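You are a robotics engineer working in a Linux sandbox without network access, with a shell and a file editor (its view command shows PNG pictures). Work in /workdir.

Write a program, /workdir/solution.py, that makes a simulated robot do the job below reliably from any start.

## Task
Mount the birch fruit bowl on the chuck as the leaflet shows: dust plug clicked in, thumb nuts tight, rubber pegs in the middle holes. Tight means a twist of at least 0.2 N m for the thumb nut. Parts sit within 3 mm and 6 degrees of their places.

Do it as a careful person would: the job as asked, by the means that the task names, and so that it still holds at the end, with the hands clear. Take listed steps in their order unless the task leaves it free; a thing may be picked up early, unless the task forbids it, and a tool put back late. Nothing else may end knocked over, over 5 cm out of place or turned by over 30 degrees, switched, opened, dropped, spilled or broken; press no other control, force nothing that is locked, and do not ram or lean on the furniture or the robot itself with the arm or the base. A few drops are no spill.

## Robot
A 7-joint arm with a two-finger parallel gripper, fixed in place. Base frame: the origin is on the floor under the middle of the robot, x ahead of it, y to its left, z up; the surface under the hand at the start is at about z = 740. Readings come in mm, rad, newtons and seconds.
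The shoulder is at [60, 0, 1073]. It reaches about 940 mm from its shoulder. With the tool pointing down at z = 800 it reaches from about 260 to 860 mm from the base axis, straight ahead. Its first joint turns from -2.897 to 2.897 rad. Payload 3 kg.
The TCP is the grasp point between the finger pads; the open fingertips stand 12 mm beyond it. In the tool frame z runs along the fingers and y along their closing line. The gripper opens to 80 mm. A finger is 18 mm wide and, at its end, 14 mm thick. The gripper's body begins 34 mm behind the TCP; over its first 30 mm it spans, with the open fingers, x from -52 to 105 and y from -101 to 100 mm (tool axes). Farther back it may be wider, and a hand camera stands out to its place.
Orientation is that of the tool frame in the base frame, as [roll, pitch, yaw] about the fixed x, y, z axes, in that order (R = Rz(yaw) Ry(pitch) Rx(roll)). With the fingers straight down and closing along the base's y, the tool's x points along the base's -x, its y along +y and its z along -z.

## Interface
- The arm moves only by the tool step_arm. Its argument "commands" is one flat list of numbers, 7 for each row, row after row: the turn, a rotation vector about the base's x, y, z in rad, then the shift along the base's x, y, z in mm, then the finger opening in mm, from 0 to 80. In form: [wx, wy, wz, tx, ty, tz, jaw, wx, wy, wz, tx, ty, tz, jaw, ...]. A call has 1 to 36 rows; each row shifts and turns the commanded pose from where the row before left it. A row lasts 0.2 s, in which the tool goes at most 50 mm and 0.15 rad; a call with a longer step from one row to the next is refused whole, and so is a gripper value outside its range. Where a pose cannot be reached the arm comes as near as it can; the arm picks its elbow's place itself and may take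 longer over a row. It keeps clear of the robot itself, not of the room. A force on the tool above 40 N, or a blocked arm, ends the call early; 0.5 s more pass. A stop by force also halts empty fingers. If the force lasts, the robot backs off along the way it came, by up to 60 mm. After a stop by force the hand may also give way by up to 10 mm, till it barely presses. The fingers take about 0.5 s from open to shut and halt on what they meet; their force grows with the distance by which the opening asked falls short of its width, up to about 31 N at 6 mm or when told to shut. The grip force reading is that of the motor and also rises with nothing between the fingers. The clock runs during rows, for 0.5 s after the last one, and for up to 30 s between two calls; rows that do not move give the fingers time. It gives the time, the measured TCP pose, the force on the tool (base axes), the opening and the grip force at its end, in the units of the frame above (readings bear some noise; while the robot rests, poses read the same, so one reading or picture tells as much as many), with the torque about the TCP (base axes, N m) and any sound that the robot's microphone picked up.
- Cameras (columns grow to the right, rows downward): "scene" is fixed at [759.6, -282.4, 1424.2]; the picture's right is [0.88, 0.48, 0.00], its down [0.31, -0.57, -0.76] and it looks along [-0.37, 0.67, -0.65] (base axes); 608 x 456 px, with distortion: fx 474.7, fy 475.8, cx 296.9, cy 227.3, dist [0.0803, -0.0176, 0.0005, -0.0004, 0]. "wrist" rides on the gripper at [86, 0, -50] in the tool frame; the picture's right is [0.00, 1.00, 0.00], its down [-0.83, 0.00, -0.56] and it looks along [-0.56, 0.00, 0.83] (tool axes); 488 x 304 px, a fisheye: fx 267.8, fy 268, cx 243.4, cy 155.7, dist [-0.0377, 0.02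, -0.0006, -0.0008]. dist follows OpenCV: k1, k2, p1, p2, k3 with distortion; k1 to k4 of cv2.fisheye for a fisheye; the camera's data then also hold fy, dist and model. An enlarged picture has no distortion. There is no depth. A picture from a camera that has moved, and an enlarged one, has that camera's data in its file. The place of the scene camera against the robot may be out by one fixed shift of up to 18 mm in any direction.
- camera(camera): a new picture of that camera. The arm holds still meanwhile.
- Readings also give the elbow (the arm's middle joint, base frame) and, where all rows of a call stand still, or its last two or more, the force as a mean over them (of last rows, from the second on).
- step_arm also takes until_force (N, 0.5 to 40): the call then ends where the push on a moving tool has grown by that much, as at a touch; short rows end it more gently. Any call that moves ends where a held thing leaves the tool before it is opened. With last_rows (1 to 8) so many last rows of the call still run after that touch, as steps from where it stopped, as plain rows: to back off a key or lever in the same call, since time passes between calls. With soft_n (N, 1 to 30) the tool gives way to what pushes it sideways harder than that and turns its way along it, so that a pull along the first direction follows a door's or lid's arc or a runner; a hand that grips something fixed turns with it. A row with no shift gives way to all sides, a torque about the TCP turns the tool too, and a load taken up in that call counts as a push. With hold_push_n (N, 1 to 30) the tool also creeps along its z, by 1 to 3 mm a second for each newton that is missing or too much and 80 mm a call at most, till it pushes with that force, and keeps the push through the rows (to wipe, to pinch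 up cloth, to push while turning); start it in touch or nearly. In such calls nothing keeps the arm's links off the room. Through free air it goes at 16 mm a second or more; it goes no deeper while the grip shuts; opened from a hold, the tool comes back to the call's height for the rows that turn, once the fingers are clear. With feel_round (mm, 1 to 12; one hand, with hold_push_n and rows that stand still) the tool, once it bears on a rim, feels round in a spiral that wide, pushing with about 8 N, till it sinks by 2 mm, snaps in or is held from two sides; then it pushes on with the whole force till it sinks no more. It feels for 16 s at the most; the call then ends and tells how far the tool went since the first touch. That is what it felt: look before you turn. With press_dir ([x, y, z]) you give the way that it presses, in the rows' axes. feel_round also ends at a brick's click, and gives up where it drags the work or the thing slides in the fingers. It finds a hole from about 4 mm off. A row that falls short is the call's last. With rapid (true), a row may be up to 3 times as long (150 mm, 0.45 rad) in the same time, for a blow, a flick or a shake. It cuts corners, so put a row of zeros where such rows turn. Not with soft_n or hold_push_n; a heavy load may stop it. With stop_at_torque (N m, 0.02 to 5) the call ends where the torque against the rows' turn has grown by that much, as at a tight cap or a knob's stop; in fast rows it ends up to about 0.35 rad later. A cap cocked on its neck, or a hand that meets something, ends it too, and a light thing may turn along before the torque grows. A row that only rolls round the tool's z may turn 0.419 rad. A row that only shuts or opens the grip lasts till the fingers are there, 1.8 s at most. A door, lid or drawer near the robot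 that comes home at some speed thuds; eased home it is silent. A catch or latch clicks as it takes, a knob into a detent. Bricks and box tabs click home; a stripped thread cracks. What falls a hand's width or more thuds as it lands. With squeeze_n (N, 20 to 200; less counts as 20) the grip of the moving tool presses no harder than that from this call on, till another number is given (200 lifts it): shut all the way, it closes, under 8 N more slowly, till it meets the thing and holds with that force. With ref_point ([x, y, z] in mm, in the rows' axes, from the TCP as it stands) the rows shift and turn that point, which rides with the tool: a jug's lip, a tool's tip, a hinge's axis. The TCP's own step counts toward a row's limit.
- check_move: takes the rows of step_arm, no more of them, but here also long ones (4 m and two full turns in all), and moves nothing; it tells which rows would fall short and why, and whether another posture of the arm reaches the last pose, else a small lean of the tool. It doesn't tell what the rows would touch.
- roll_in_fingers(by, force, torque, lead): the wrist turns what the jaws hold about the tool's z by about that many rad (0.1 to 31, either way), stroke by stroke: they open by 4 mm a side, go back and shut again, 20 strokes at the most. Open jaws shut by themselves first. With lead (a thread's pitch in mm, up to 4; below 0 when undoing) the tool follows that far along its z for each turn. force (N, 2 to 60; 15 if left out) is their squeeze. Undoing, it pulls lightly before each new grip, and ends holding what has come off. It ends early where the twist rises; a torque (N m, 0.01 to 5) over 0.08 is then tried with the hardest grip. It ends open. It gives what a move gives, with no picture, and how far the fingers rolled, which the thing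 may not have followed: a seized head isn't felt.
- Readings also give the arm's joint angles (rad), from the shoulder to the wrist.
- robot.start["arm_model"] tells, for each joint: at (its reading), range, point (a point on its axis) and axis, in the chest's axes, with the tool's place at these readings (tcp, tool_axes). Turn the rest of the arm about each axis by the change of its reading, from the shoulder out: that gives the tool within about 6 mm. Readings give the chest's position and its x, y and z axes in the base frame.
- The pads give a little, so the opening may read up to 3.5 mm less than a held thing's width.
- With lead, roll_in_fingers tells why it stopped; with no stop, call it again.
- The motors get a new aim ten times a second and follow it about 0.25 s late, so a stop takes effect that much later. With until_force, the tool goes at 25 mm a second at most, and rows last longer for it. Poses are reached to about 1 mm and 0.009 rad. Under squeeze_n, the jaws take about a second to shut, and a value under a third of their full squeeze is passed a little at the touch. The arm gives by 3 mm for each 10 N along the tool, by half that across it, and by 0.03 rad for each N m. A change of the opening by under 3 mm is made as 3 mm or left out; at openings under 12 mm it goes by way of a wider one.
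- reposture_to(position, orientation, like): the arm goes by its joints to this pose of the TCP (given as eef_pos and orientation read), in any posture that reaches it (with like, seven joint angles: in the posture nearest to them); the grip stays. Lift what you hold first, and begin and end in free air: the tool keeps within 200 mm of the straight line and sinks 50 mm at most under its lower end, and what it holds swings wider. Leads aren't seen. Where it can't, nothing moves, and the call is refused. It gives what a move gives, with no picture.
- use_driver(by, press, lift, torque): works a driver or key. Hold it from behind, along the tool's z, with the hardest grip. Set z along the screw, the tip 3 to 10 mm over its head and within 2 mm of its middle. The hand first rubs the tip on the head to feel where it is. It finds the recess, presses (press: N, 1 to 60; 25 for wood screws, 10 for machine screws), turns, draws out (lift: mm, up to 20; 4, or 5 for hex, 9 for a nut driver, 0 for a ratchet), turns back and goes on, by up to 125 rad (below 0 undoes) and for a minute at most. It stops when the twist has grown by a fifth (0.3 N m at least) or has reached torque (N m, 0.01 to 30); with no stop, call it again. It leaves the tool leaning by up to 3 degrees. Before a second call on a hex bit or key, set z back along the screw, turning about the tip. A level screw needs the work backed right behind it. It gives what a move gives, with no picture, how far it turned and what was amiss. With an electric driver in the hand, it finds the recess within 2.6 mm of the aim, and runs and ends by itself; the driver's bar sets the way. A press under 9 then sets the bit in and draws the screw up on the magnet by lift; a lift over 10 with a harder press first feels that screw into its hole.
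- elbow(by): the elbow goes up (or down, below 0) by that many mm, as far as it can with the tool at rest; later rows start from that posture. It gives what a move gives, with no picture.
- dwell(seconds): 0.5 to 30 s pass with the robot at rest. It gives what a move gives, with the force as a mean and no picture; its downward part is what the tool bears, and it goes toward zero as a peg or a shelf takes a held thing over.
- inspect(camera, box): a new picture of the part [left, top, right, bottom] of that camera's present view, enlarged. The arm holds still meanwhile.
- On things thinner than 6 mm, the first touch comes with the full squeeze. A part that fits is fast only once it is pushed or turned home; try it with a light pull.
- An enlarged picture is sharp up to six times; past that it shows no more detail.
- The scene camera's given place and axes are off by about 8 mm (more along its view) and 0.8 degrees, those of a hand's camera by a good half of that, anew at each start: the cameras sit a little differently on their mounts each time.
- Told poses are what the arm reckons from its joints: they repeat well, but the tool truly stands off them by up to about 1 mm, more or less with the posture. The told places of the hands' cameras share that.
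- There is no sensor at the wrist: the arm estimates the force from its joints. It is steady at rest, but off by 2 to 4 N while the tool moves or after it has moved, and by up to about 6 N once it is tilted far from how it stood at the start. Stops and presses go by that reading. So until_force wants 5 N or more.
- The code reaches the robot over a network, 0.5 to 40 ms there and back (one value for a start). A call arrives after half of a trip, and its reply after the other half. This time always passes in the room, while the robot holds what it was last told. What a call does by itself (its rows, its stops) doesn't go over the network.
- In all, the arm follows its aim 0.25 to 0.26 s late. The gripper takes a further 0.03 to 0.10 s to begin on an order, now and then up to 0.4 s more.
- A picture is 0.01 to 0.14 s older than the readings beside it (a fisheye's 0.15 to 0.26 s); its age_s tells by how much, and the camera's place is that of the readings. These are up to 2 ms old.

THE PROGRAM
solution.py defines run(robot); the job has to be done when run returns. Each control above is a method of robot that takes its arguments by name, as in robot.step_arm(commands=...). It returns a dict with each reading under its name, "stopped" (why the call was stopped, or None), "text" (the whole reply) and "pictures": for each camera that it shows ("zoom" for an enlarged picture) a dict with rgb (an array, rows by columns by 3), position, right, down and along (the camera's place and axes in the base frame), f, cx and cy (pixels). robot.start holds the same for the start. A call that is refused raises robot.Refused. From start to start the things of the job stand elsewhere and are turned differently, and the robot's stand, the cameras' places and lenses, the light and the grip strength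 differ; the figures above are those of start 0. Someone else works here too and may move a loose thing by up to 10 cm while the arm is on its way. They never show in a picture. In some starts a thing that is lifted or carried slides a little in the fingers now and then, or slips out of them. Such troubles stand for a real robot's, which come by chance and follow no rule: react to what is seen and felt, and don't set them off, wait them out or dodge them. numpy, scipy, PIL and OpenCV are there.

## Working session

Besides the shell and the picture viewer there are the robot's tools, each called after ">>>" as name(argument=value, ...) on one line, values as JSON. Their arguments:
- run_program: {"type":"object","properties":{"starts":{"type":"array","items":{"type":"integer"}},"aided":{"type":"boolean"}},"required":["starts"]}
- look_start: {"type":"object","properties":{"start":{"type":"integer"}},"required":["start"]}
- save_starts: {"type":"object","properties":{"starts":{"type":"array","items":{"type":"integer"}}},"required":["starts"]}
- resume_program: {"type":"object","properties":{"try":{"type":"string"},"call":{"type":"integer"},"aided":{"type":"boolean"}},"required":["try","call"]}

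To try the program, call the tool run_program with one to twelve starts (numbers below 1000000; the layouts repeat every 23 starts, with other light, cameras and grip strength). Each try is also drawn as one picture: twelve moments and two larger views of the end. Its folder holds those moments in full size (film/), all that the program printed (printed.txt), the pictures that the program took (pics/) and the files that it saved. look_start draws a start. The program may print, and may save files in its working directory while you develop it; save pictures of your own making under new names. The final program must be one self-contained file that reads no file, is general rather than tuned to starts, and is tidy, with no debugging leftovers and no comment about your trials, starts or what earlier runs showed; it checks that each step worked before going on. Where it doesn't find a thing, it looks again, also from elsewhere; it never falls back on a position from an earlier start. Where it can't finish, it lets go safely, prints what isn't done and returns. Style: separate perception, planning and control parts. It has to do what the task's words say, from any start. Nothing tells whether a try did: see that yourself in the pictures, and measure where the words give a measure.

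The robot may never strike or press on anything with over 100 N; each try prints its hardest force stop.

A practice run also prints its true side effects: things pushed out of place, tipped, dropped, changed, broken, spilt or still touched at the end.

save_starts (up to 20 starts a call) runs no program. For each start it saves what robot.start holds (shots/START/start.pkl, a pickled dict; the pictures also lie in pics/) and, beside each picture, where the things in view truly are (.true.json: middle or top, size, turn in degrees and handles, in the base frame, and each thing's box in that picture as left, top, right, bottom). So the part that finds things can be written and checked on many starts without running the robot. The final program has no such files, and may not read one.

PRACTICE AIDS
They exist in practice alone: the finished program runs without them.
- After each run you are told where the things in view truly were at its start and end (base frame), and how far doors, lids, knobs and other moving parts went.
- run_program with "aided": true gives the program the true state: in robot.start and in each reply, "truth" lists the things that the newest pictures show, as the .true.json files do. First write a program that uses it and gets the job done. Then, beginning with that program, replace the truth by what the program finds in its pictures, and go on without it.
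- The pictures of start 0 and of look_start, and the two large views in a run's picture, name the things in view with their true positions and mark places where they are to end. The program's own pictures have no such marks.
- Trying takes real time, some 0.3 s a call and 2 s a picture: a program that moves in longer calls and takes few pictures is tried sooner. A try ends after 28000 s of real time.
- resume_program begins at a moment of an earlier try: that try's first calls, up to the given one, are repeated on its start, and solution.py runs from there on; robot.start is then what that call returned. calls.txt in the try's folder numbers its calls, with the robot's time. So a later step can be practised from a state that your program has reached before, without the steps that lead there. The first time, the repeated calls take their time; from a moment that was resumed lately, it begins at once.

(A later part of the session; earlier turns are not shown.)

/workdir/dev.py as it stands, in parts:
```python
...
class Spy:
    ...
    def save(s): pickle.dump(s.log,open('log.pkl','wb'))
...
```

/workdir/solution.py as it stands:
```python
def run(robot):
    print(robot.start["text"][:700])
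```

>>> resume_program(try="047_start12", call=546)

```text
start 12: the program ran to its end; ended at 927 s after 0 calls; force stops 1, the hardest at 40 N; side effects: none; picture: runs/054_start12/film.png
truly, at the start (base frame, mm): jaw plate middle [414.0, 186.0, 750.0], turned 179.0 degrees; jaw plate middle [665.0, 197.0, 750.0], turned 94.0 degrees; jaw plate middle [632.0, 398.0, 750.0], turned -85.0 degrees; jaw plate middle [414.0, 390.0, 750.0], turned -57.0 degrees; rubber peg middle [495.0, -365.0, 761.0], turned -90.0 degrees; rubber peg middle [495.0, -411.0, 761.0], turned -90.0 degrees; rubber peg middle [545.0, -365.0, 761.0], turned -90.0 degrees; rubber peg middle [545.0, -411.0, 761.0], turned -90.0 degrees; rubber peg middle [595.0, -365.0, 761.0], turned -90.0 degrees; rubber peg middle [595.0, -411.0, 761.0], turned -90.0 degrees; rubber peg middle [645.0, -365.0, 761.0], turned -90.0 degrees; rubber peg middle [645.0, -411.0, 761.0], turned -90.0 degrees; birch fruit bowl middle [620.0, -207.0, 772.0], turned -109.0 degrees; dust plug middle [362.0, -36.0, 753.0], turned -91.0 degrees; thumb nut middle [410.0, -137.0, 752.0], turned -71.0 degrees; thumb nut middle [458.0, -95.0, 752.0], turned -87.0 degrees
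truly, at the end (base frame, mm): jaw plate middle [620.0, -30.0, 832.0], turned -45.0 degrees; jaw plate middle [620.0, 70.0, 832.0], turned 45.0 degrees; jaw plate middle [520.0, 70.0, 832.0], turned 135.0 degrees; jaw plate middle [520.0, -30.0, 832.0], turned -135.0 degrees; rubber peg middle [474.0, -20.0, 836.0], turned -68.0 degrees; rubber peg middle [474.0, 60.0, 836.0], turned -23.0 degrees; rubber peg middle [530.0, -76.0, 836.0], turned -68.0 degrees; rubber peg middle [531.0, 115.0, 836.0], turned -1.0 degrees; rubber peg middle [609.0, -76.0, 836.0], turned -135.0 degrees; rubber peg middle [610.0, 115.0, 836.0], turned 0.0 degrees; rubber peg middle [665.0, -20.0, 836.0], turned -45.0 degrees; rubber peg middle [665.0, 59.0, 836.0], turned -23.0 degrees; birch fruit bowl middle [571.0, 19.0, 862.0], turned -154.0 degrees; chuck leaflet middle [904.0, -11.0, 873.0], turned -92.0 degrees
t: 927.1
eef_pos: [570.0, 19.5, 948.6]
orientation: [-3.136, -0.003, -2.622]
contact_force: [1.3, -0.7, -2.3]
mean force: [1.1, -0.71, -2.21]
wrist_torque: [0.18, 0.13, -0.07]
width: 74.1
grip_force: 0.1
joint angles: [0.061, 0.065, -0.021, 2.337, -0.007, 0.742, -0.475]
elbow: [162.1, 3.9, 1382.9]
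joints allow a turn about the tool's z of: [2.443, -3.142]
chest position: [-0.2, -0.2, 1073.1]
chest axes: [[1.0, 0.0, 0.0], [0.0, 1.0, 0.0], [0.0, 0.0, 1.0]]
stops so far: 1, the hardest at 40 N
```

>>> resume_program(try="047_start12", call=477)

```text
start 12: the program ran to its end; ended at 849 s after 0 calls; force stops 0; side effects: jaw button is still touched; picture: runs/055_start12/film.png
truly, at the start (base frame, mm): jaw plate middle [414.0, 186.0, 750.0], turned 179.0 degrees; jaw plate middle [665.0, 197.0, 750.0], turned 94.0 degrees; jaw plate middle [632.0, 398.0, 750.0], turned -85.0 degrees; jaw plate middle [414.0, 390.0, 750.0], turned -57.0 degrees; rubber peg middle [495.0, -365.0, 761.0], turned -90.0 degrees; rubber peg middle [495.0, -411.0, 761.0], turned -90.0 degrees; rubber peg middle [545.0, -365.0, 761.0], turned -90.0 degrees; rubber peg middle [545.0, -411.0, 761.0], turned -90.0 degrees; rubber peg middle [595.0, -365.0, 761.0], turned -90.0 degrees; rubber peg middle [595.0, -411.0, 761.0], turned -90.0 degrees; rubber peg middle [645.0, -365.0, 761.0], turned -90.0 degrees; rubber peg middle [645.0, -411.0, 761.0], turned -90.0 degrees; birch fruit bowl middle [620.0, -207.0, 772.0], turned -109.0 degrees; dust plug middle [362.0, -36.0, 753.0], turned -91.0 degrees; thumb nut middle [410.0, -137.0, 752.0], turned -71.0 degrees; thumb nut middle [458.0, -95.0, 752.0], turned -87.0 degrees
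truly, at the end (base frame, mm): jaw plate middle [620.0, -30.0, 832.0], turned -45.0 degrees; jaw plate middle [620.0, 70.0, 832.0], turned 45.0 degrees; jaw plate middle [520.0, 70.0, 832.0], turned 135.0 degrees; jaw plate middle [520.0, -30.0, 832.0], turned -135.0 degrees; rubber peg middle [495.0, -365.0, 761.0], turned -90.0 degrees; rubber peg middle [495.0, -411.0, 761.0], turned -90.0 degrees; rubber peg middle [530.0, -76.0, 836.0], turned -68.0 degrees; rubber peg middle [531.0, 115.0, 836.0], turned -1.0 degrees; rubber peg middle [609.0, -76.0, 836.0], turned -135.0 degrees; rubber peg middle [610.0, 115.0, 836.0], turned 0.0 degrees; rubber peg middle [665.0, -20.0, 836.0], turned -45.0 degrees; rubber peg middle [665.0, 59.0, 836.0], turned -23.0 degrees; birch fruit bowl middle [620.0, -207.0, 772.0], turned -109.0 degrees; dust plug middle [570.0, 20.0, 820.0], turned -91.0 degrees; thumb nut middle [597.0, 47.0, 842.0], turned -104.0 degrees; thumb nut middle [543.0, 47.0, 842.0], turned -118.0 degrees
t: 848.6
eef_pos: [530.6, -75.2, 843.7]
orientation: [-3.134, -0.005, -3.015]
contact_force: [0.4, -1.1, 0.0]
mean force: [-0.95, -0.86, 6.75]
wrist_torque: [0.34, -0.05, 0.12]
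width: 15.9
grip_force: 39.1
joint angles: [-0.096, 0.223, -0.059, 2.477, 0.012, 0.443, -0.291]
elbow: [209.1, -19.1, 1362.9]
joints allow a turn about the tool's z of: [3.142, -4.014]
the tool went since the first touch: [-0.5, -0.1, -6.4]
chest position: [-0.2, -0.2, 1073.1]
chest axes: [[1.0, 0.0, 0.0], [0.0, 1.0, 0.0], [0.0, 0.0, 1.0]]
stopped in row 3: it sank and bears again, or is held from two sides; the commanded pose is now the measured one
```

>>> resume_program(try="047_start12", call=506)

```text
start 12: the program ran to its end; ended at 893 s after 0 calls; force stops 1, the hardest at 40 N; side effects: jaw button is still touched; picture: runs/056_start12/film.png
truly, at the start (base frame, mm): jaw plate middle [414.0, 186.0, 750.0], turned 179.0 degrees; jaw plate middle [665.0, 197.0, 750.0], turned 94.0 degrees; jaw plate middle [632.0, 398.0, 750.0], turned -85.0 degrees; jaw plate middle [414.0, 390.0, 750.0], turned -57.0 degrees; rubber peg middle [495.0, -365.0, 761.0], turned -90.0 degrees; rubber peg middle [495.0, -411.0, 761.0], turned -90.0 degrees; rubber peg middle [545.0, -365.0, 761.0], turned -90.0 degrees; rubber peg middle [545.0, -411.0, 761.0], turned -90.0 degrees; rubber peg middle [595.0, -365.0, 761.0], turned -90.0 degrees; rubber peg middle [595.0, -411.0, 761.0], turned -90.0 degrees; rubber peg middle [645.0, -365.0, 761.0], turned -90.0 degrees; rubber peg middle [645.0, -411.0, 761.0], turned -90.0 degrees; birch fruit bowl middle [620.0, -207.0, 772.0], turned -109.0 degrees; dust plug middle [362.0, -36.0, 753.0], turned -91.0 degrees; thumb nut middle [410.0, -137.0, 752.0], turned -71.0 degrees; thumb nut middle [458.0, -95.0, 752.0], turned -87.0 degrees
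truly, at the end (base frame, mm): jaw plate middle [620.0, -30.0, 832.0], turned -45.0 degrees; jaw plate middle [620.0, 70.0, 832.0], turned 45.0 degrees; jaw plate middle [520.0, 70.0, 832.0], turned 135.0 degrees; jaw plate middle [520.0, -30.0, 832.0], turned -135.0 degrees; rubber peg middle [474.0, -20.0, 836.0], turned -68.0 degrees; rubber peg middle [474.0, 60.0, 836.0], turned -23.0 degrees; rubber peg middle [530.0, -76.0, 836.0], turned -68.0 degrees; rubber peg middle [531.0, 115.0, 836.0], turned -1.0 degrees; rubber peg middle [609.0, -76.0, 836.0], turned -135.0 degrees; rubber peg middle [610.0, 115.0, 836.0], turned 0.0 degrees; rubber peg middle [665.0, -20.0, 836.0], turned -45.0 degrees; rubber peg middle [665.0, 59.0, 836.0], turned -23.0 degrees; birch fruit bowl middle [620.0, -207.0, 772.0], turned -109.0 degrees; dust plug middle [570.0, 20.0, 820.0], turned -91.0 degrees; thumb nut middle [597.0, 47.0, 842.0], turned -104.0 degrees; thumb nut middle [543.0, 47.0, 842.0], turned -118.0 degrees
t: 892.8
eef_pos: [474.8, -19.9, 844.2]
orientation: [-3.138, -0.001, -3.016]
contact_force: [0.8, -1.1, -1.3]
mean force: [-2.39, -0.26, 4.29]
wrist_torque: [0.31, -0.04, 0.17]
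width: 15.6
grip_force: 38.5
joint angles: [-0.012, 0.096, -0.035, 2.677, -0.003, 0.372, -0.169]
elbow: [172.1, -4.1, 1379.9]
joints allow a turn about the tool's z of: [2.269, -3.491]
the tool went since the first touch: [-0.7, -0.1, -6.0]
chest position: [-0.2, -0.2, 1073.1]
chest axes: [[1.0, 0.0, 0.0], [0.0, 1.0, 0.0], [0.0, 0.0, 1.0]]
stops so far: 1, the hardest at 40 N
stopped in row 3: the force on the tool passed its limit at 40 N (the readings are from after the stop); the commanded pose is now the measured
```

```bash
cd /workdir; cp tmp/prog_047.py solution.py; cmp solution.py runs/047_start12/solution.py && echo restored; grep -n "open(\|import " solution.py
```

```text
restored
8:import collections
9:import contextlib
10:import copy
11:import dataclasses
12:import itertools
14:import cv2
15:import numpy as np
16:from scipy.spatial import ConvexHull, cKDTree
17:from scipy.spatial.transform import Rotation
```

>>> run_program(starts=[311,312,313,314,315,316,317,318,319,320,321,322])

```text
start 311: the program ran to its end; ended at 1045 s after 600 calls; force stops 0; side effects: none; picture: runs/057_start311/film.png
truly, at the start (base frame, mm): jaw plate middle [414.0, 186.0, 750.0], turned 179.0 degrees; jaw plate middle [665.0, 197.0, 750.0], turned 94.0 degrees; jaw plate middle [632.0, 398.0, 750.0], turned -85.0 degrees; jaw plate middle [414.0, 390.0, 750.0], turned -57.0 degrees; rubber peg middle [495.0, -365.0, 761.0], turned -90.0 degrees; rubber peg middle [495.0, -411.0, 761.0], turned -90.0 degrees; rubber peg middle [545.0, -365.0, 761.0], turned -90.0 degrees; rubber peg middle [545.0, -411.0, 761.0], turned -90.0 degrees; rubber peg middle [595.0, -365.0, 761.0], turned -90.0 degrees; rubber peg middle [595.0, -411.0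, 761.0], turned -90.0 degrees; rubber peg middle [645.0, -365.0, 761.0], turned -90.0 degrees; rubber peg middle [645.0, -411.0, 761.0], turned -90.0 degrees; birch fruit bowl middle [620.0, -207.0, 772.0], turned -109.0 degrees; dust plug middle [362.0, -36.0, 753.0], turned -91.0 degrees; thumb nut middle [410.0, -137.0, 752.0], turned -71.0 degrees; thumb nut middle [458.0, -95.0, 752.0], turned -87.0 degrees
truly, at the end (base frame, mm): jaw plate middle [620.0, -30.0, 832.0], turned -45.0 degrees; jaw plate middle [620.0, 70.0, 832.0], turned 44.0 degrees; jaw plate middle [520.0, 70.0, 832.0], turned 135.0 degrees; jaw plate middle [520.0, -30.0, 832.0], turned -135.0 degrees; rubber peg middle [474.0, -20.0, 836.0], turned -70.0 degrees; rubber peg middle [474.0, 60.0, 836.0], turned -112.0 degrees; rubber peg middle [531.0, -76.0, 836.0], turned -90.0 degrees; rubber peg middle [530.0, 116.0, 836.0], turned 0.0 degrees; rubber peg middle [609.0, -76.0, 836.0], turned -136.0 degrees; rubber peg middle [610.0, 116.0, 836.0], turned 0.0 degrees; rubber peg middle [666.0, -20.0, 836.0], turned -44.0 degrees; rubber peg middle [666.0, 59.0, 836.0], turned -23.0 degrees; birch fruit bowl middle [571.0, 20.0, 862.0], turned -154.0 degrees; chuck leaflet middle [904.0, -11.0, 873.0], turned -92.0 degrees
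Trouble: a jaw plate slipped out of the fingers.
The bowl is mounted.

start 312: the program ran to its end; ended at 1022 s after 592 calls; force stops 0; side effects: none; picture: runs/057_start312/film.png
truly, at the start (base frame, mm): jaw plate middle [190.0, 456.0, 750.0], turned -136.0 degrees; jaw plate middle [329.0, 597.0, 750.0], turned -58.0 degrees; jaw plate middle [261.0, 827.0, 750.0], turned -18.0 degrees; jaw plate middle [93.0, 644.0, 750.0], turned -142.0 degrees; rubber peg middle [643.0, 127.0, 761.0], turned -45.0 degrees; rubber peg middle [676.0, 95.0, 761.0], turned -45.0 degrees; rubber peg middle [679.0, 163.0, 761.0], turned -45.0 degrees; rubber peg middle [711.0, 130.0, 761.0], turned -45.0 degrees; rubber peg middle [714.0, 198.0, 761.0], turned -45.0 degrees; rubber peg middle [747.0, 165.0, 761.0], turned -45.0 degrees; rubber peg middle [750.0, 233.0, 761.0], turned -45.0 degrees; rubber peg middle [782.0, 201.0, 761.0], turned -45.0 degrees; birch fruit bowl middle [558.0, 345.0, 772.0], turned -48.0 degrees; dust plug middle [347.0, 366.0, 753.0], turned -140.0 degrees; thumb nut middle [424.0, 255.0, 752.0], turned -51.0 degrees; thumb nut middle [369.0, 218.0, 752.0], turned 137.0 degrees
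truly, at the end (base frame, mm): jaw plate middle [495.0, 452.0, 832.0], turned 0.0 degrees; jaw plate middle [425.0, 523.0, 832.0], turned 90.0 degrees; jaw plate middle [424.0, 382.0, 832.0], turned -90.0 degrees; jaw plate middle [353.0, 453.0, 832.0], turned -180.0 degrees; rubber peg middle [385.0, 357.0, 836.0], turned 0.0 degrees; rubber peg middle [328.0, 413.0, 836.0], turned 22.0 degrees; rubber peg middle [464.0, 357.0, 836.0], turned -23.0 degrees; rubber peg middle [328.0, 492.0, 836.0], turned 48.0 degrees; rubber peg middle [520.0, 412.0, 836.0], turned -90.0 degrees; rubber peg middle [385.0, 548.0, 836.0], turned 45.0 degrees; rubber peg middle [520.0, 492.0, 836.0], turned -45.0 degrees; rubber peg middle [464.0, 548.0, 836.0], turned 22.0 degrees; birch fruit bowl middle [424.0, 452.0, 862.0], turned -113.0 degrees; chuck leaflet middle [660.0, 624.0, 873.0], turned -54.0 degrees
The bowl is mounted.

start 313: the program ran to its end; ended at 1072 s after 638 calls; force stops 1, the hardest at 40 N; side effects: none; picture: runs/057_start313/film.png
truly, at the start (base frame, mm): jaw plate middle [273.0, 516.0, 750.0], turned -151.0 degrees; jaw plate middle [400.0, 694.0, 750.0], turned 127.0 degrees; jaw plate middle [290.0, 848.0, 750.0], turned -24.0 degrees; jaw plate middle [98.0, 668.0, 750.0], turned -113.0 degrees; rubber peg middle [679.0, 163.0, 761.0], turned -45.0 degrees; rubber peg middle [711.0, 130.0, 761.0], turned -45.0 degrees; rubber peg middle [714.0, 198.0, 761.0], turned -45.0 degrees; rubber peg middle [747.0, 165.0, 761.0], turned -45.0 degrees; rubber peg middle [750.0, 233.0, 761.0], turned -45.0 degrees; rubber peg middle [782.0, 201.0, 761.0], turned -45.0 degrees; rubber peg middle [785.0, 269.0, 761.0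], turned -45.0 degrees; rubber peg middle [817.0, 236.0, 761.0], turned -45.0 degrees; birch fruit bowl middle [644.0, 397.0, 772.0], turned -35.0 degrees; dust plug middle [425.0, 408.0, 753.0], turned 57.0 degrees; thumb nut middle [469.0, 350.0, 752.0], turned -42.0 degrees; thumb nut middle [413.0, 271.0, 752.0], turned -103.0 degrees
truly, at the end (base frame, mm): jaw plate middle [459.0, 559.0, 832.0], turned 90.0 degrees; jaw plate middle [530.0, 488.0, 832.0], turned 0.0 degrees; jaw plate middle [389.0, 488.0, 832.0], turned 179.0 degrees; jaw plate middle [460.0, 417.0, 832.0], turned -89.0 degrees; rubber peg middle [420.0, 392.0, 836.0], turned 0.0 degrees; rubber peg middle [363.0, 448.0, 836.0], turned -68.0 degrees; rubber peg middle [500.0, 393.0, 836.0], turned -44.0 degrees; rubber peg middle [364.0, 528.0, 836.0], turned -44.0 degrees; rubber peg middle [555.0, 448.0, 836.0], turned -45.0 degrees; rubber peg middle [420.0, 584.0, 836.0], turned -46.0 degrees; rubber peg middle [555.0, 527.0, 836.0], turned -23.0 degrees; rubber peg middle [499.0, 583.0, 836.0], turned -136.0 degrees; birch fruit bowl middle [459.0, 488.0, 862.0], turned -125.0 degrees; chuck leaflet middle [683.0, 750.0, 873.0], turned -40.0 degrees
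Trouble: a thumb nut slipped out of the fingers.
The bowl is mounted.

start 314: the program ran to its end; ended at 951 s after 550 calls; force stops 1, the hardest at 40 N; side effects: none; picture: runs/057_start314/film.png
truly, at the start (base frame, mm): jaw plate middle [388.0, 117.0, 750.0], turned -1.0 degrees; jaw plate middle [581.0, 226.0, 750.0], turned 107.0 degrees; jaw plate middle [629.0, 459.0, 750.0], turned 109.0 degrees; jaw plate middle [414.0, 436.0, 750.0], turned -152.0 degrees; rubber peg middle [445.0, -315.0, 761.0], turned -90.0 degrees; rubber peg middle [445.0, -361.0, 761.0], turned -90.0 degrees; rubber peg middle [495.0, -315.0, 761.0], turned -90.0 degrees; rubber peg middle [495.0, -361.0, 761.0], turned -90.0 degrees; rubber peg middle [545.0, -315.0, 761.0], turned -90.0 degrees; rubber peg middle [545.0, -361.0, 761.0], turned -90.0 degrees; rubber peg middle [595.0, -315.0, 761.0], turned -90.0 degrees; rubber peg middle [595.0, -361.0, 761.0], turned -90.0 degrees; birch fruit bowl middle [594.0, -168.0, 772.0], turned -88.0 degrees; dust plug middle [292.0, 140.0, 753.0], turned 102.0 degrees; thumb nut middle [399.0, -110.0, 752.0], turned -99.0 degrees; thumb nut middle [303.0, -25.0, 752.0], turned -179.0 degrees
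truly, at the end (base frame, mm): jaw plate middle [570.0, 120.0, 832.0], turned 45.0 degrees; jaw plate middle [570.0, 20.0, 832.0], turned -46.0 degrees; jaw plate middle [470.0, 20.0, 832.0], turned -135.0 degrees; jaw plate middle [470.0, 120.0, 832.0], turned 136.0 degrees; rubber peg middle [425.0, 30.0, 836.0], turned -45.0 degrees; rubber peg middle [424.0, 109.0, 836.0], turned -90.0 degrees; rubber peg middle [481.0, -26.0, 836.0], turned -45.0 degrees; rubber peg middle [480.0, 166.0, 836.0], turned -89.0 degrees; rubber peg middle [559.0, -25.0, 836.0], turned -91.0 degrees; rubber peg middle [560.0, 166.0, 836.0], turned 0.0 degrees; rubber peg middle [615.0, 30.0, 836.0], turned -113.0 degrees; rubber peg middle [616.0, 110.0, 836.0], turned -22.0 degrees; birch fruit bowl middle [521.0, 71.0, 862.0], turned -88.0 degrees; chuck leaflet middle [821.0, 145.0, 873.0], turned -92.0 degrees
The bowl is mounted.

start 315: the program ran to its end; ended at 1190 s after 699 calls; force stops 1, the hardest at 40 N; side effects: none; picture: runs/057_start315/film.png
truly, at the start (base frame, mm): jaw plate middle [178.0, 446.0, 750.0], turned 55.0 degrees; jaw plate middle [414.0, 552.0, 750.0], turned -123.0 degrees; jaw plate middle [279.0, 752.0, 750.0], turned -21.0 degrees; jaw plate middle [72.0, 653.0, 750.0], turned 21.0 degrees; rubber peg middle [608.0, 92.0, 761.0], turned -45.0 degrees; rubber peg middle [641.0, 59.0, 761.0], turned -45.0 degrees; rubber peg middle [643.0, 127.0, 761.0], turned -45.0 degrees; rubber peg middle [676.0, 95.0, 761.0], turned -45.0 degrees; rubber peg middle [679.0, 163.0, 761.0], turned -45.0 degrees; rubber peg middle [711.0, 130.0, 761.0], turned -45.0 degrees; rubber peg middle [714.0, 198.0, 761.0],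 turned -45.0 degrees; rubber peg middle [747.0, 165.0, 761.0], turned -45.0 degrees; birch fruit bowl middle [557.0, 243.0, 772.0], turned -42.0 degrees; dust plug middle [246.0, 317.0, 753.0], turned 101.0 degrees; thumb nut middle [363.0, 245.0, 752.0], turned 79.0 degrees; thumb nut middle [401.0, 164.0, 752.0], turned -90.0 degrees
truly, at the end (base frame, mm): jaw plate middle [460.0, 417.0, 832.0], turned 0.0 degrees; jaw plate middle [318.0, 417.0, 832.0], turned -180.0 degrees; jaw plate middle [389.0, 346.0, 832.0], turned -90.0 degrees; jaw plate middle [389.0, 488.0, 832.0], turned 90.0 degrees; rubber peg middle [349.0, 321.0, 836.0], turned -45.0 degrees; rubber peg middle [294.0, 377.0, 836.0], turned 24.0 degrees; rubber peg middle [429.0, 321.0, 836.0], turned -90.0 degrees; rubber peg middle [293.0, 457.0, 836.0], turned 48.0 degrees; rubber peg middle [485.0, 378.0, 836.0], turned -95.0 degrees; rubber peg middle [349.0, 512.0, 836.0], turned -45.0 degrees; rubber peg middle [484.0, 457.0, 836.0], turned 0.0 degrees; rubber peg middle [428.0, 513.0, 836.0], turned 27.0 degrees; birch fruit bowl middle [391.0, 416.0, 862.0], turned 26.0 degrees; chuck leaflet middle [705.0, 554.0, 873.0], turned -40.0 degrees
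Trouble: a dust plug is no longer where it was seen.
Trouble: a jaw plate slipped out of the fingers.
The bowl is mounted.

start 316: the program ran to its end; ended at 976 s after 596 calls; force stops 0; side effects: none; picture: runs/057_start316/film.png
truly, at the start (base frame, mm): jaw plate middle [217.0, 456.0, 750.0], turned 62.0 degrees; jaw plate middle [372.0, 632.0, 750.0], turned -10.0 degrees; jaw plate middle [186.0, 766.0, 750.0], turned -117.0 degrees; jaw plate middle [29.0, 644.0, 750.0], turned -95.0 degrees; rubber peg middle [643.0, 127.0, 761.0], turned -45.0 degrees; rubber peg middle [676.0, 95.0, 761.0], turned -45.0 degrees; rubber peg middle [679.0, 163.0, 761.0], turned -45.0 degrees; rubber peg middle [711.0, 130.0, 761.0], turned -45.0 degrees; rubber peg middle [714.0, 198.0, 761.0], turned -45.0 degrees; rubber peg middle [747.0, 165.0, 761.0], turned -45.0 degrees; rubber peg middle [750.0, 233.0, 761.0], turned -45.0 degrees; rubber peg middle [782.0, 201.0, 761.0], turned -45.0 degrees; birch fruit bowl middle [589.0, 326.0, 772.0], turned -63.0 degrees; dust plug middle [318.0, 267.0, 753.0], turned -5.0 degrees; thumb nut middle [466.0, 224.0, 752.0], turned -43.0 degrees; thumb nut middle [345.0, 324.0, 752.0], turned -84.0 degrees
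truly, at the end (base frame, mm): jaw plate middle [495.0, 453.0, 832.0], turned 0.0 degrees; jaw plate middle [424.0, 523.0, 832.0], turned 89.0 degrees; jaw plate middle [354.0, 453.0, 832.0], turned -180.0 degrees; jaw plate middle [424.0, 382.0, 832.0], turned -89.0 degrees; rubber peg middle [385.0, 356.0, 836.0], turned 1.0 degrees; rubber peg middle [329.0, 413.0, 836.0], turned 23.0 degrees; rubber peg middle [464.0, 357.0, 836.0], turned -22.0 degrees; rubber peg middle [329.0, 492.0, 836.0], turned -44.0 degrees; rubber peg middle [519.0, 412.0, 836.0], turned 0.0 degrees; rubber peg middle [385.0, 549.0, 836.0], turned 46.0 degrees; rubber peg middle [520.0, 492.0, 836.0], turned -46.0 degrees; rubber peg middle [464.0, 547.0, 836.0], turned 23.0 degrees; birch fruit bowl middle [425.0, 451.0, 862.0], turned -107.0 degrees; chuck leaflet middle [588.0, 742.0, 873.0], turned -48.0 degrees
The bowl is mounted.

start 317: the program ran to its end; ended at 1128 s after 644 calls; force stops 0; side effects: none; picture: runs/057_start317/film.png
truly, at the start (base frame, mm): jaw plate middle [157.0, 591.0, 750.0], turned 24.0 degrees; jaw plate middle [415.0, 659.0, 750.0], turned -139.0 degrees; jaw plate middle [231.0, 836.0, 750.0], turned 22.0 degrees; jaw plate middle [-6.0, 734.0, 750.0], turned 116.0 degrees; rubber peg middle [573.0, 198.0, 761.0], turned -45.0 degrees; rubber peg middle [605.0, 165.0, 761.0], turned -45.0 degrees; rubber peg middle [608.0, 233.0, 761.0], turned -45.0 degrees; rubber peg middle [641.0, 201.0, 761.0], turned -45.0 degrees; rubber peg middle [643.0, 269.0, 761.0], turned -45.0 degrees; rubber peg middle [676.0, 236.0, 761.0], turned -45.0 degrees; rubber peg middle [679.0, 304.0, 761.0], turned -45.0 degrees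; rubber peg middle [711.0, 272.0, 761.0], turned -45.0 degrees; birch fruit bowl middle [565.0, 415.0, 772.0], turned -44.0 degrees; dust plug middle [193.0, 432.0, 753.0], turned 141.0 degrees; thumb nut middle [408.0, 341.0, 752.0], turned -78.0 degrees; thumb nut middle [451.0, 307.0, 752.0], turned 165.0 degrees
truly, at the end (base frame, mm): jaw plate middle [424.0, 523.0, 832.0], turned 0.0 degrees; jaw plate middle [353.0, 594.0, 832.0], turned 90.0 degrees; jaw plate middle [283.0, 523.0, 832.0], turned 180.0 degrees; jaw plate middle [354.0, 452.0, 832.0], turned -90.0 degrees; rubber peg middle [314.0, 427.0, 836.0], turned 18.0 degrees; rubber peg middle [258.0, 483.0, 836.0], turned -44.0 degrees; rubber peg middle [393.0, 428.0, 836.0], turned 0.0 degrees; rubber peg middle [258.0, 563.0, 836.0], turned -44.0 degrees; rubber peg middle [449.0, 484.0, 836.0], turned -44.0 degrees; rubber peg middle [314.0, 618.0, 836.0], turned -44.0 degrees; rubber peg middle [449.0, 563.0, 836.0], turned -70.0 degrees; rubber peg middle [393.0, 619.0, 836.0], turned 23.0 degrees; birch fruit bowl middle [354.0, 523.0, 862.0], turned 2.0 degrees; chuck leaflet middle [611.0, 736.0, 873.0], turned -45.0 degrees
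Trouble: a thumb nut slipped out of the fingers.
Trouble: a thumb nut slipped out of the fingers.
Trouble: a rubber peg slipped out of the fingers.
The bowl is mounted.

start 318: the program ran to its end; ended at 1040 s after 619 calls; force stops 0; side effects: none; picture: runs/057_start318/film.png
truly, at the start (base frame, mm): jaw plate middle [277.0, 567.0, 750.0], turned 43.0 degrees; jaw plate middle [384.0, 686.0, 750.0], turned -125.0 degrees; jaw plate middle [238.0, 858.0, 750.0], turned -84.0 degrees; jaw plate middle [110.0, 686.0, 750.0], turned 138.0 degrees; rubber peg middle [679.0, 163.0, 761.0], turned -45.0 degrees; rubber peg middle [711.0, 130.0, 761.0], turned -45.0 degrees; rubber peg middle [714.0, 198.0, 761.0], turned -45.0 degrees; rubber peg middle [747.0, 165.0, 761.0], turned -45.0 degrees; rubber peg middle [750.0, 233.0, 761.0], turned -45.0 degrees; rubber peg middle [782.0, 201.0, 761.0], turned -45.0 degrees; rubber peg middle [785.0, 269.0, 761.0], turned -45.0 degrees; rubber peg middle [817.0, 236.0, 761.0], turned -45.0 degrees; birch fruit bowl middle [629.0, 359.0, 772.0], turned -38.0 degrees; dust plug middle [233.0, 470.0, 753.0], turned 22.0 degrees; thumb nut middle [468.0, 309.0, 752.0], turned -76.0 degrees; thumb nut middle [437.0, 349.0, 752.0], turned -80.0 degrees
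truly, at the end (base frame, mm): jaw plate middle [460.0, 559.0, 832.0], turned 90.0 degrees; jaw plate middle [530.0, 488.0, 832.0], turned 0.0 degrees; jaw plate middle [460.0, 417.0, 832.0], turned -90.0 degrees; jaw plate middle [389.0, 488.0, 832.0], turned 180.0 degrees; rubber peg middle [420.0, 392.0, 836.0], turned 0.0 degrees; rubber peg middle [364.0, 448.0, 836.0], turned 22.0 degrees; rubber peg middle [499.0, 392.0, 836.0], turned -90.0 degrees; rubber peg middle [364.0, 528.0, 836.0], turned 45.0 degrees; rubber peg middle [555.0, 448.0, 836.0], turned -89.0 degrees; rubber peg middle [420.0, 583.0, 836.0], turned -48.0 degrees; rubber peg middle [555.0, 528.0, 836.0], turned -23.0 degrees; rubber peg middle [499.0, 584.0, 836.0], turned -135.0 degrees; birch fruit bowl middle [460.0, 489.0, 862.0], turned -83.0 degrees; chuck leaflet middle [662.0, 682.0, 873.0], turned -43.0 degrees
Trouble: a jaw plate can't be taken where it seems to lie.
The bowl is mounted.

start 319: the program ran to its end; ended at 1021 s after 587 calls; force stops 0; side effects: none; picture: runs/057_start319/film.png
truly, at the start (base frame, mm): jaw plate middle [237.0, 391.0, 750.0], turned -40.0 degrees; jaw plate middle [386.0, 549.0, 750.0], turned -55.0 degrees; jaw plate middle [197.0, 689.0, 750.0], turned -82.0 degrees; jaw plate middle [86.0, 517.0, 750.0], turned 55.0 degrees; rubber peg middle [643.0, 57.0, 761.0], turned -45.0 degrees; rubber peg middle [676.0, 24.0, 761.0], turned -45.0 degrees; rubber peg middle [679.0, 92.0, 761.0], turned -45.0 degrees; rubber peg middle [711.0, 59.0, 761.0], turned -45.0 degrees; rubber peg middle [714.0, 127.0, 761.0], turned -45.0 degrees; rubber peg middle [747.0, 95.0, 761.0], turned -45.0 degrees; rubber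 peg middle [750.0, 163.0, 761.0], turned -45.0 degrees; rubber peg middle [782.0, 130.0, 761.0], turned -45.0 degrees; birch fruit bowl middle [598.0, 281.0, 772.0], turned -42.0 degrees; dust plug middle [310.0, 297.0, 753.0], turned -100.0 degrees; thumb nut middle [436.0, 242.0, 752.0], turned -28.0 degrees; thumb nut middle [340.0, 227.0, 752.0], turned 28.0 degrees
truly, at the end (base frame, mm): jaw plate middle [495.0, 382.0, 832.0], turned 1.0 degrees; jaw plate middle [424.0, 453.0, 832.0], turned 90.0 degrees; jaw plate middle [424.0, 311.0, 832.0], turned -90.0 degrees; jaw plate middle [354.0, 382.0, 832.0], turned -180.0 degrees; rubber peg middle [385.0, 286.0, 836.0], turned -23.0 degrees; rubber peg middle [329.0, 342.0, 836.0], turned 23.0 degrees; rubber peg middle [464.0, 286.0, 836.0], turned -23.0 degrees; rubber peg middle [329.0, 421.0, 836.0], turned 48.0 degrees; rubber peg middle [520.0, 342.0, 836.0], turned 0.0 degrees; rubber peg middle [384.0, 477.0, 836.0], turned 45.0 degrees; rubber peg middle [519.0, 421.0, 836.0], turned -23.0 degrees; rubber peg middle [463.0, 477.0, 836.0], turned 24.0 degrees; birch fruit bowl middle [423.0, 382.0, 862.0], turned -132.0 degrees; chuck leaflet middle [615.0, 649.0, 873.0], turned -43.0 degrees
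The bowl is mounted.

start 320: the program ran to its end; ended at 998 s after 603 calls; force stops 0; side effects: none; picture: runs/057_start320/film.png
truly, at the start (base frame, mm): jaw plate middle [304.0, 474.0, 750.0], turned 137.0 degrees; jaw plate middle [503.0, 584.0, 750.0], turned -39.0 degrees; jaw plate middle [366.0, 726.0, 750.0], turned 125.0 degrees; jaw plate middle [155.0, 590.0, 750.0], turned 149.0 degrees; rubber peg middle [750.0, 92.0, 761.0], turned -45.0 degrees; rubber peg middle [782.0, 59.0, 761.0], turned -45.0 degrees; rubber peg middle [785.0, 127.0, 761.0], turned -45.0 degrees; rubber peg middle [817.0, 95.0, 761.0], turned -45.0 degrees; rubber peg middle [820.0, 163.0, 761.0], turned -45.0 degrees; rubber peg middle [853.0, 130.0, 761.0], turned -45.0 degrees; rubber peg middle [856.0, 198.0, 761.0], turned -45.0 degrees; rubber peg middle [888.0, 165.0, 761.0], turned -45.0 degrees; birch fruit bowl middle [733.0, 300.0, 772.0], turned -62.0 degrees; dust plug middle [397.0, 314.0, 753.0], turned 45.0 degrees; thumb nut middle [517.0, 219.0, 752.0], turned -56.0 degrees; thumb nut middle [556.0, 156.0, 752.0], turned 41.0 degrees
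truly, at the end (base frame, mm): jaw plate middle [531.0, 488.0, 832.0], turned 90.0 degrees; jaw plate middle [601.0, 417.0, 832.0], turned 0.0 degrees; jaw plate middle [459.0, 417.0, 832.0], turned 180.0 degrees; jaw plate middle [530.0, 346.0, 832.0], turned -91.0 degrees; rubber peg middle [434.0, 378.0, 836.0], turned -23.0 degrees; rubber peg middle [490.0, 322.0, 836.0], turned -1.0 degrees; rubber peg middle [435.0, 457.0, 836.0], turned 0.0 degrees; rubber peg middle [569.0, 321.0, 836.0], turned 0.0 degrees; rubber peg middle [491.0, 513.0, 836.0], turned -68.0 degrees; rubber peg middle [626.0, 377.0, 836.0], turned 45.0 degrees; rubber peg middle [570.0, 512.0, 836.0], turned -158.0 degrees; rubber peg middle [626.0, 456.0, 836.0], turned 113.0 degrees; birch fruit bowl middle [530.0, 416.0, 862.0], turned -130.0 degrees; chuck leaflet middle [764.0, 639.0, 873.0], turned -40.0 degrees
Trouble: a thumb nut is no longer where it was seen.
The bowl is mounted.

start 321: the program ran to its end; ended at 993 s after 583 calls; force stops 0; side effects: none; picture: runs/057_start321/film.png
truly, at the start (base frame, mm): jaw plate middle [381.0, 157.0, 750.0], turned 108.0 degrees; jaw plate middle [609.0, 252.0, 750.0], turned 91.0 degrees; jaw plate middle [686.0, 465.0, 750.0], turned -44.0 degrees; jaw plate middle [410.0, 415.0, 750.0], turned -93.0 degrees; rubber peg middle [445.0, -265.0, 761.0], turned -90.0 degrees; rubber peg middle [445.0, -311.0, 761.0], turned -90.0 degrees; rubber peg middle [495.0, -265.0, 761.0], turned -90.0 degrees; rubber peg middle [495.0, -311.0, 761.0], turned -90.0 degrees; rubber peg middle [545.0, -265.0, 761.0], turned -90.0 degrees; rubber peg middle [545.0, -311.0, 761.0], turned -90.0 degrees;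 rubber peg middle [595.0, -265.0, 761.0], turned -90.0 degrees; rubber peg middle [595.0, -311.0, 761.0], turned -90.0 degrees; birch fruit bowl middle [550.0, -83.0, 772.0], turned -89.0 degrees; dust plug middle [419.0, 22.0, 753.0], turned -70.0 degrees; thumb nut middle [397.0, -32.0, 752.0], turned -117.0 degrees; thumb nut middle [336.0, -34.0, 752.0], turned 133.0 degrees
truly, at the end (base frame, mm): jaw plate middle [470.0, 170.0, 832.0], turned 135.0 degrees; jaw plate middle [570.0, 170.0, 832.0], turned 45.0 degrees; jaw plate middle [470.0, 70.0, 832.0], turned -135.0 degrees; jaw plate middle [570.0, 70.0, 832.0], turned -46.0 degrees; rubber peg middle [424.0, 81.0, 836.0], turned -45.0 degrees; rubber peg middle [424.0, 160.0, 836.0], turned 0.0 degrees; rubber peg middle [480.0, 24.0, 836.0], turned -67.0 degrees; rubber peg middle [480.0, 216.0, 836.0], turned 3.0 degrees; rubber peg middle [559.0, 24.0, 836.0], turned -136.0 degrees; rubber peg middle [559.0, 216.0, 836.0], turned 0.0 degrees; rubber peg middle [615.0, 80.0, 836.0], turned -91.0 degrees; rubber peg middle [615.0, 160.0, 836.0], turned -20.0 degrees; birch fruit bowl middle [520.0, 120.0, 862.0], turned -157.0 degrees; chuck leaflet middle [872.0, 134.0, 873.0], turned -88.0 degrees
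The bowl is mounted.

start 322: the program ran to its end; ended at 980 s after 565 calls; force stops 0; side effects: none; picture: runs/057_start322/film.png
truly, at the start (base frame, mm): jaw plate middle [215.0, 478.0, 750.0], turned 142.0 degrees; jaw plate middle [372.0, 646.0, 750.0], turned 118.0 degrees; jaw plate middle [245.0, 802.0, 750.0], turned -105.0 degrees; jaw plate middle [80.0, 637.0, 750.0], turned -83.0 degrees; rubber peg middle [643.0, 127.0, 761.0], turned -45.0 degrees; rubber peg middle [676.0, 95.0, 761.0], turned -45.0 degrees; rubber peg middle [679.0, 163.0, 761.0], turned -45.0 degrees; rubber peg middle [711.0, 130.0, 761.0], turned -45.0 degrees; rubber peg middle [714.0, 198.0, 761.0], turned -45.0 degrees; rubber peg middle [747.0, 165.0, 761.0], turned -45.0 degrees; rubber peg middle [750.0, 233.0, 761.0], turned -45.0 degrees; rubber peg middle [782.0, 201.0, 761.0], turned -45.0 degrees; birch fruit bowl middle [607.0, 319.0, 772.0], turned -24.0 degrees; dust plug middle [306.0, 394.0, 753.0], turned -93.0 degrees; thumb nut middle [368.0, 302.0, 752.0], turned -28.0 degrees; thumb nut middle [405.0, 209.0, 752.0], turned -158.0 degrees
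truly, at the end (base frame, mm): jaw plate middle [495.0, 452.0, 832.0], turned 0.0 degrees; jaw plate middle [424.0, 523.0, 832.0], turned 90.0 degrees; jaw plate middle [424.0, 382.0, 832.0], turned -90.0 degrees; jaw plate middle [354.0, 452.0, 832.0], turned 179.0 degrees; rubber peg middle [385.0, 357.0, 836.0], turned 0.0 degrees; rubber peg middle [328.0, 413.0, 836.0], turned 23.0 degrees; rubber peg middle [464.0, 357.0, 836.0], turned -22.0 degrees; rubber peg middle [329.0, 492.0, 836.0], turned -45.0 degrees; rubber peg middle [520.0, 413.0, 836.0], turned -45.0 degrees; rubber peg middle [384.0, 548.0, 836.0], turned 45.0 degrees; rubber peg middle [519.0, 492.0, 836.0], turned -44.0 degrees; rubber peg middle [464.0, 548.0, 836.0], turned 26.0 degrees; birch fruit bowl middle [424.0, 453.0, 862.0], turned -69.0 degrees; chuck leaflet middle [609.0, 740.0, 873.0], turned -43.0 degrees
Trouble: a jaw plate is no longer where it was seen.
The bowl is mounted.
```

```bash
cd /workdir; cmp solution.py runs/057_start311/solution.py && cmp solution.py runs/047_start12/solution.py && echo "solution.py is the tested file"
echo slips: $(cat runs/047_*/printed.txt runs/057_*/printed.txt | grep -c slipped) in $(grep -l slipped runs/047_*/printed.txt runs/057_*/printed.txt | wc -l) tries
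cat runs/047_*/printed.txt runs/057_*/printed.txt | sort | uniq -c
python3 - <<'E'
from PIL import Image, ImageDraw
import glob, numpy as np
M=Image.new('RGB',(4*460,3*345))
for i,s in enumerate(range(311,323)):
    im=Image.open(sorted(glob.glob(f'runs/057_start{s}/film/11_*.png'))[0]).convert('RGB').crop((53,0,586,400)).resize((460,345))
    ImageDraw.Draw(im).text((5,5),str(s),fill=(255,0,0)); M.paste(im,((i%4)*460,(i//4)*345))
M.save('tmp/ends_2.png')
D={311:([(620,-30),(620,70),(520,70),(520,-30)],(571,20)),312:([(495,452),(425,523),(424,382),(353,453)],(424,452)),
313:([(459,559),(530,488),(389,488),(460,417)],(459,488)),314:([(570,120),(570,20),(470,20),(470,120)],(521,71)),
315:([(460,417),(318,417),(389,346),(389,488)],(391,416)),316:([(495,453),(424,523),(354,453),(424,382)],(425,451)),
317:([(424,523),(353,594),(283,523),(354,452)],(354,523)),318:([(460,559),(530,488),(460,417),(389,488)],(460,489)),
319:([(495,382),(424,453),(424,311),(354,382)],(423,382)),320:([(531,488),(601,417),(459,417),(530,346)],(530,416)),
321:([(470,170),(570,170),(470,70),(570,70)],(520,120)),322:([(495,452),(424,523),(424,382),(354,452)],(424,453))}
print('bowl off centre, mm:',{s:round(float(np.linalg.norm(np.mean(p,0)-b)),1) for s,(p,b) in D.items()})
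E
```

```text
solution.py is the tested file
slips: 12 in 8 tries
     23 The bowl is mounted.
      1 Trouble: a dust plug is no longer where it was seen.
      2 Trouble: a jaw plate can't be taken where it seems to lie.
      2 Trouble: a jaw plate is no longer where it was seen.
      3 Trouble: a jaw plate slipped out of the fingers.
      2 Trouble: a rubber peg slipped out of the fingers.
      2 Trouble: a thumb nut is no longer where it was seen.
      7 Trouble: a thumb nut slipped out of the fingers.
bowl off centre, mm: {311: 1.0, 312: 0.6, 313: 0.5, 314: 1.4, 315: 2.2, 316: 1.9, 317: 0.5, 318: 1.0, 319: 1.2, 320: 1.0, 321: 0.0, 322: 0.8}
```

View /workdir/tmp/ends_2.png

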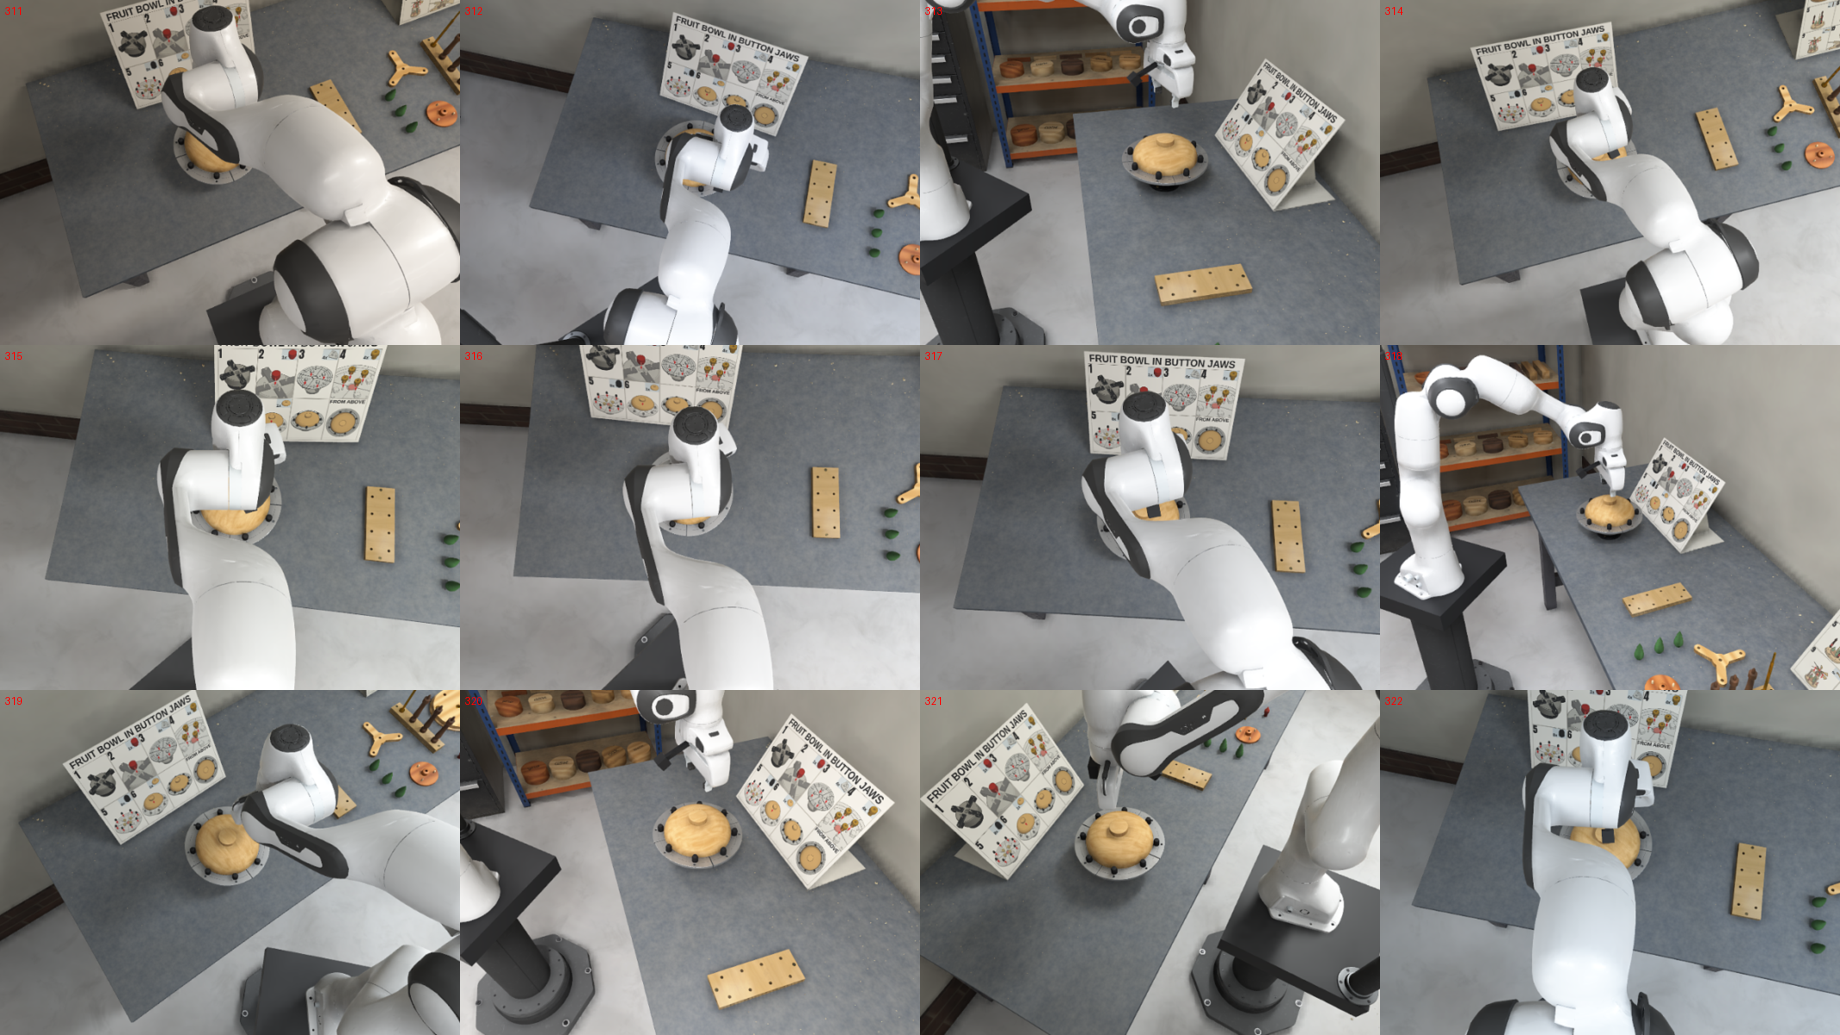

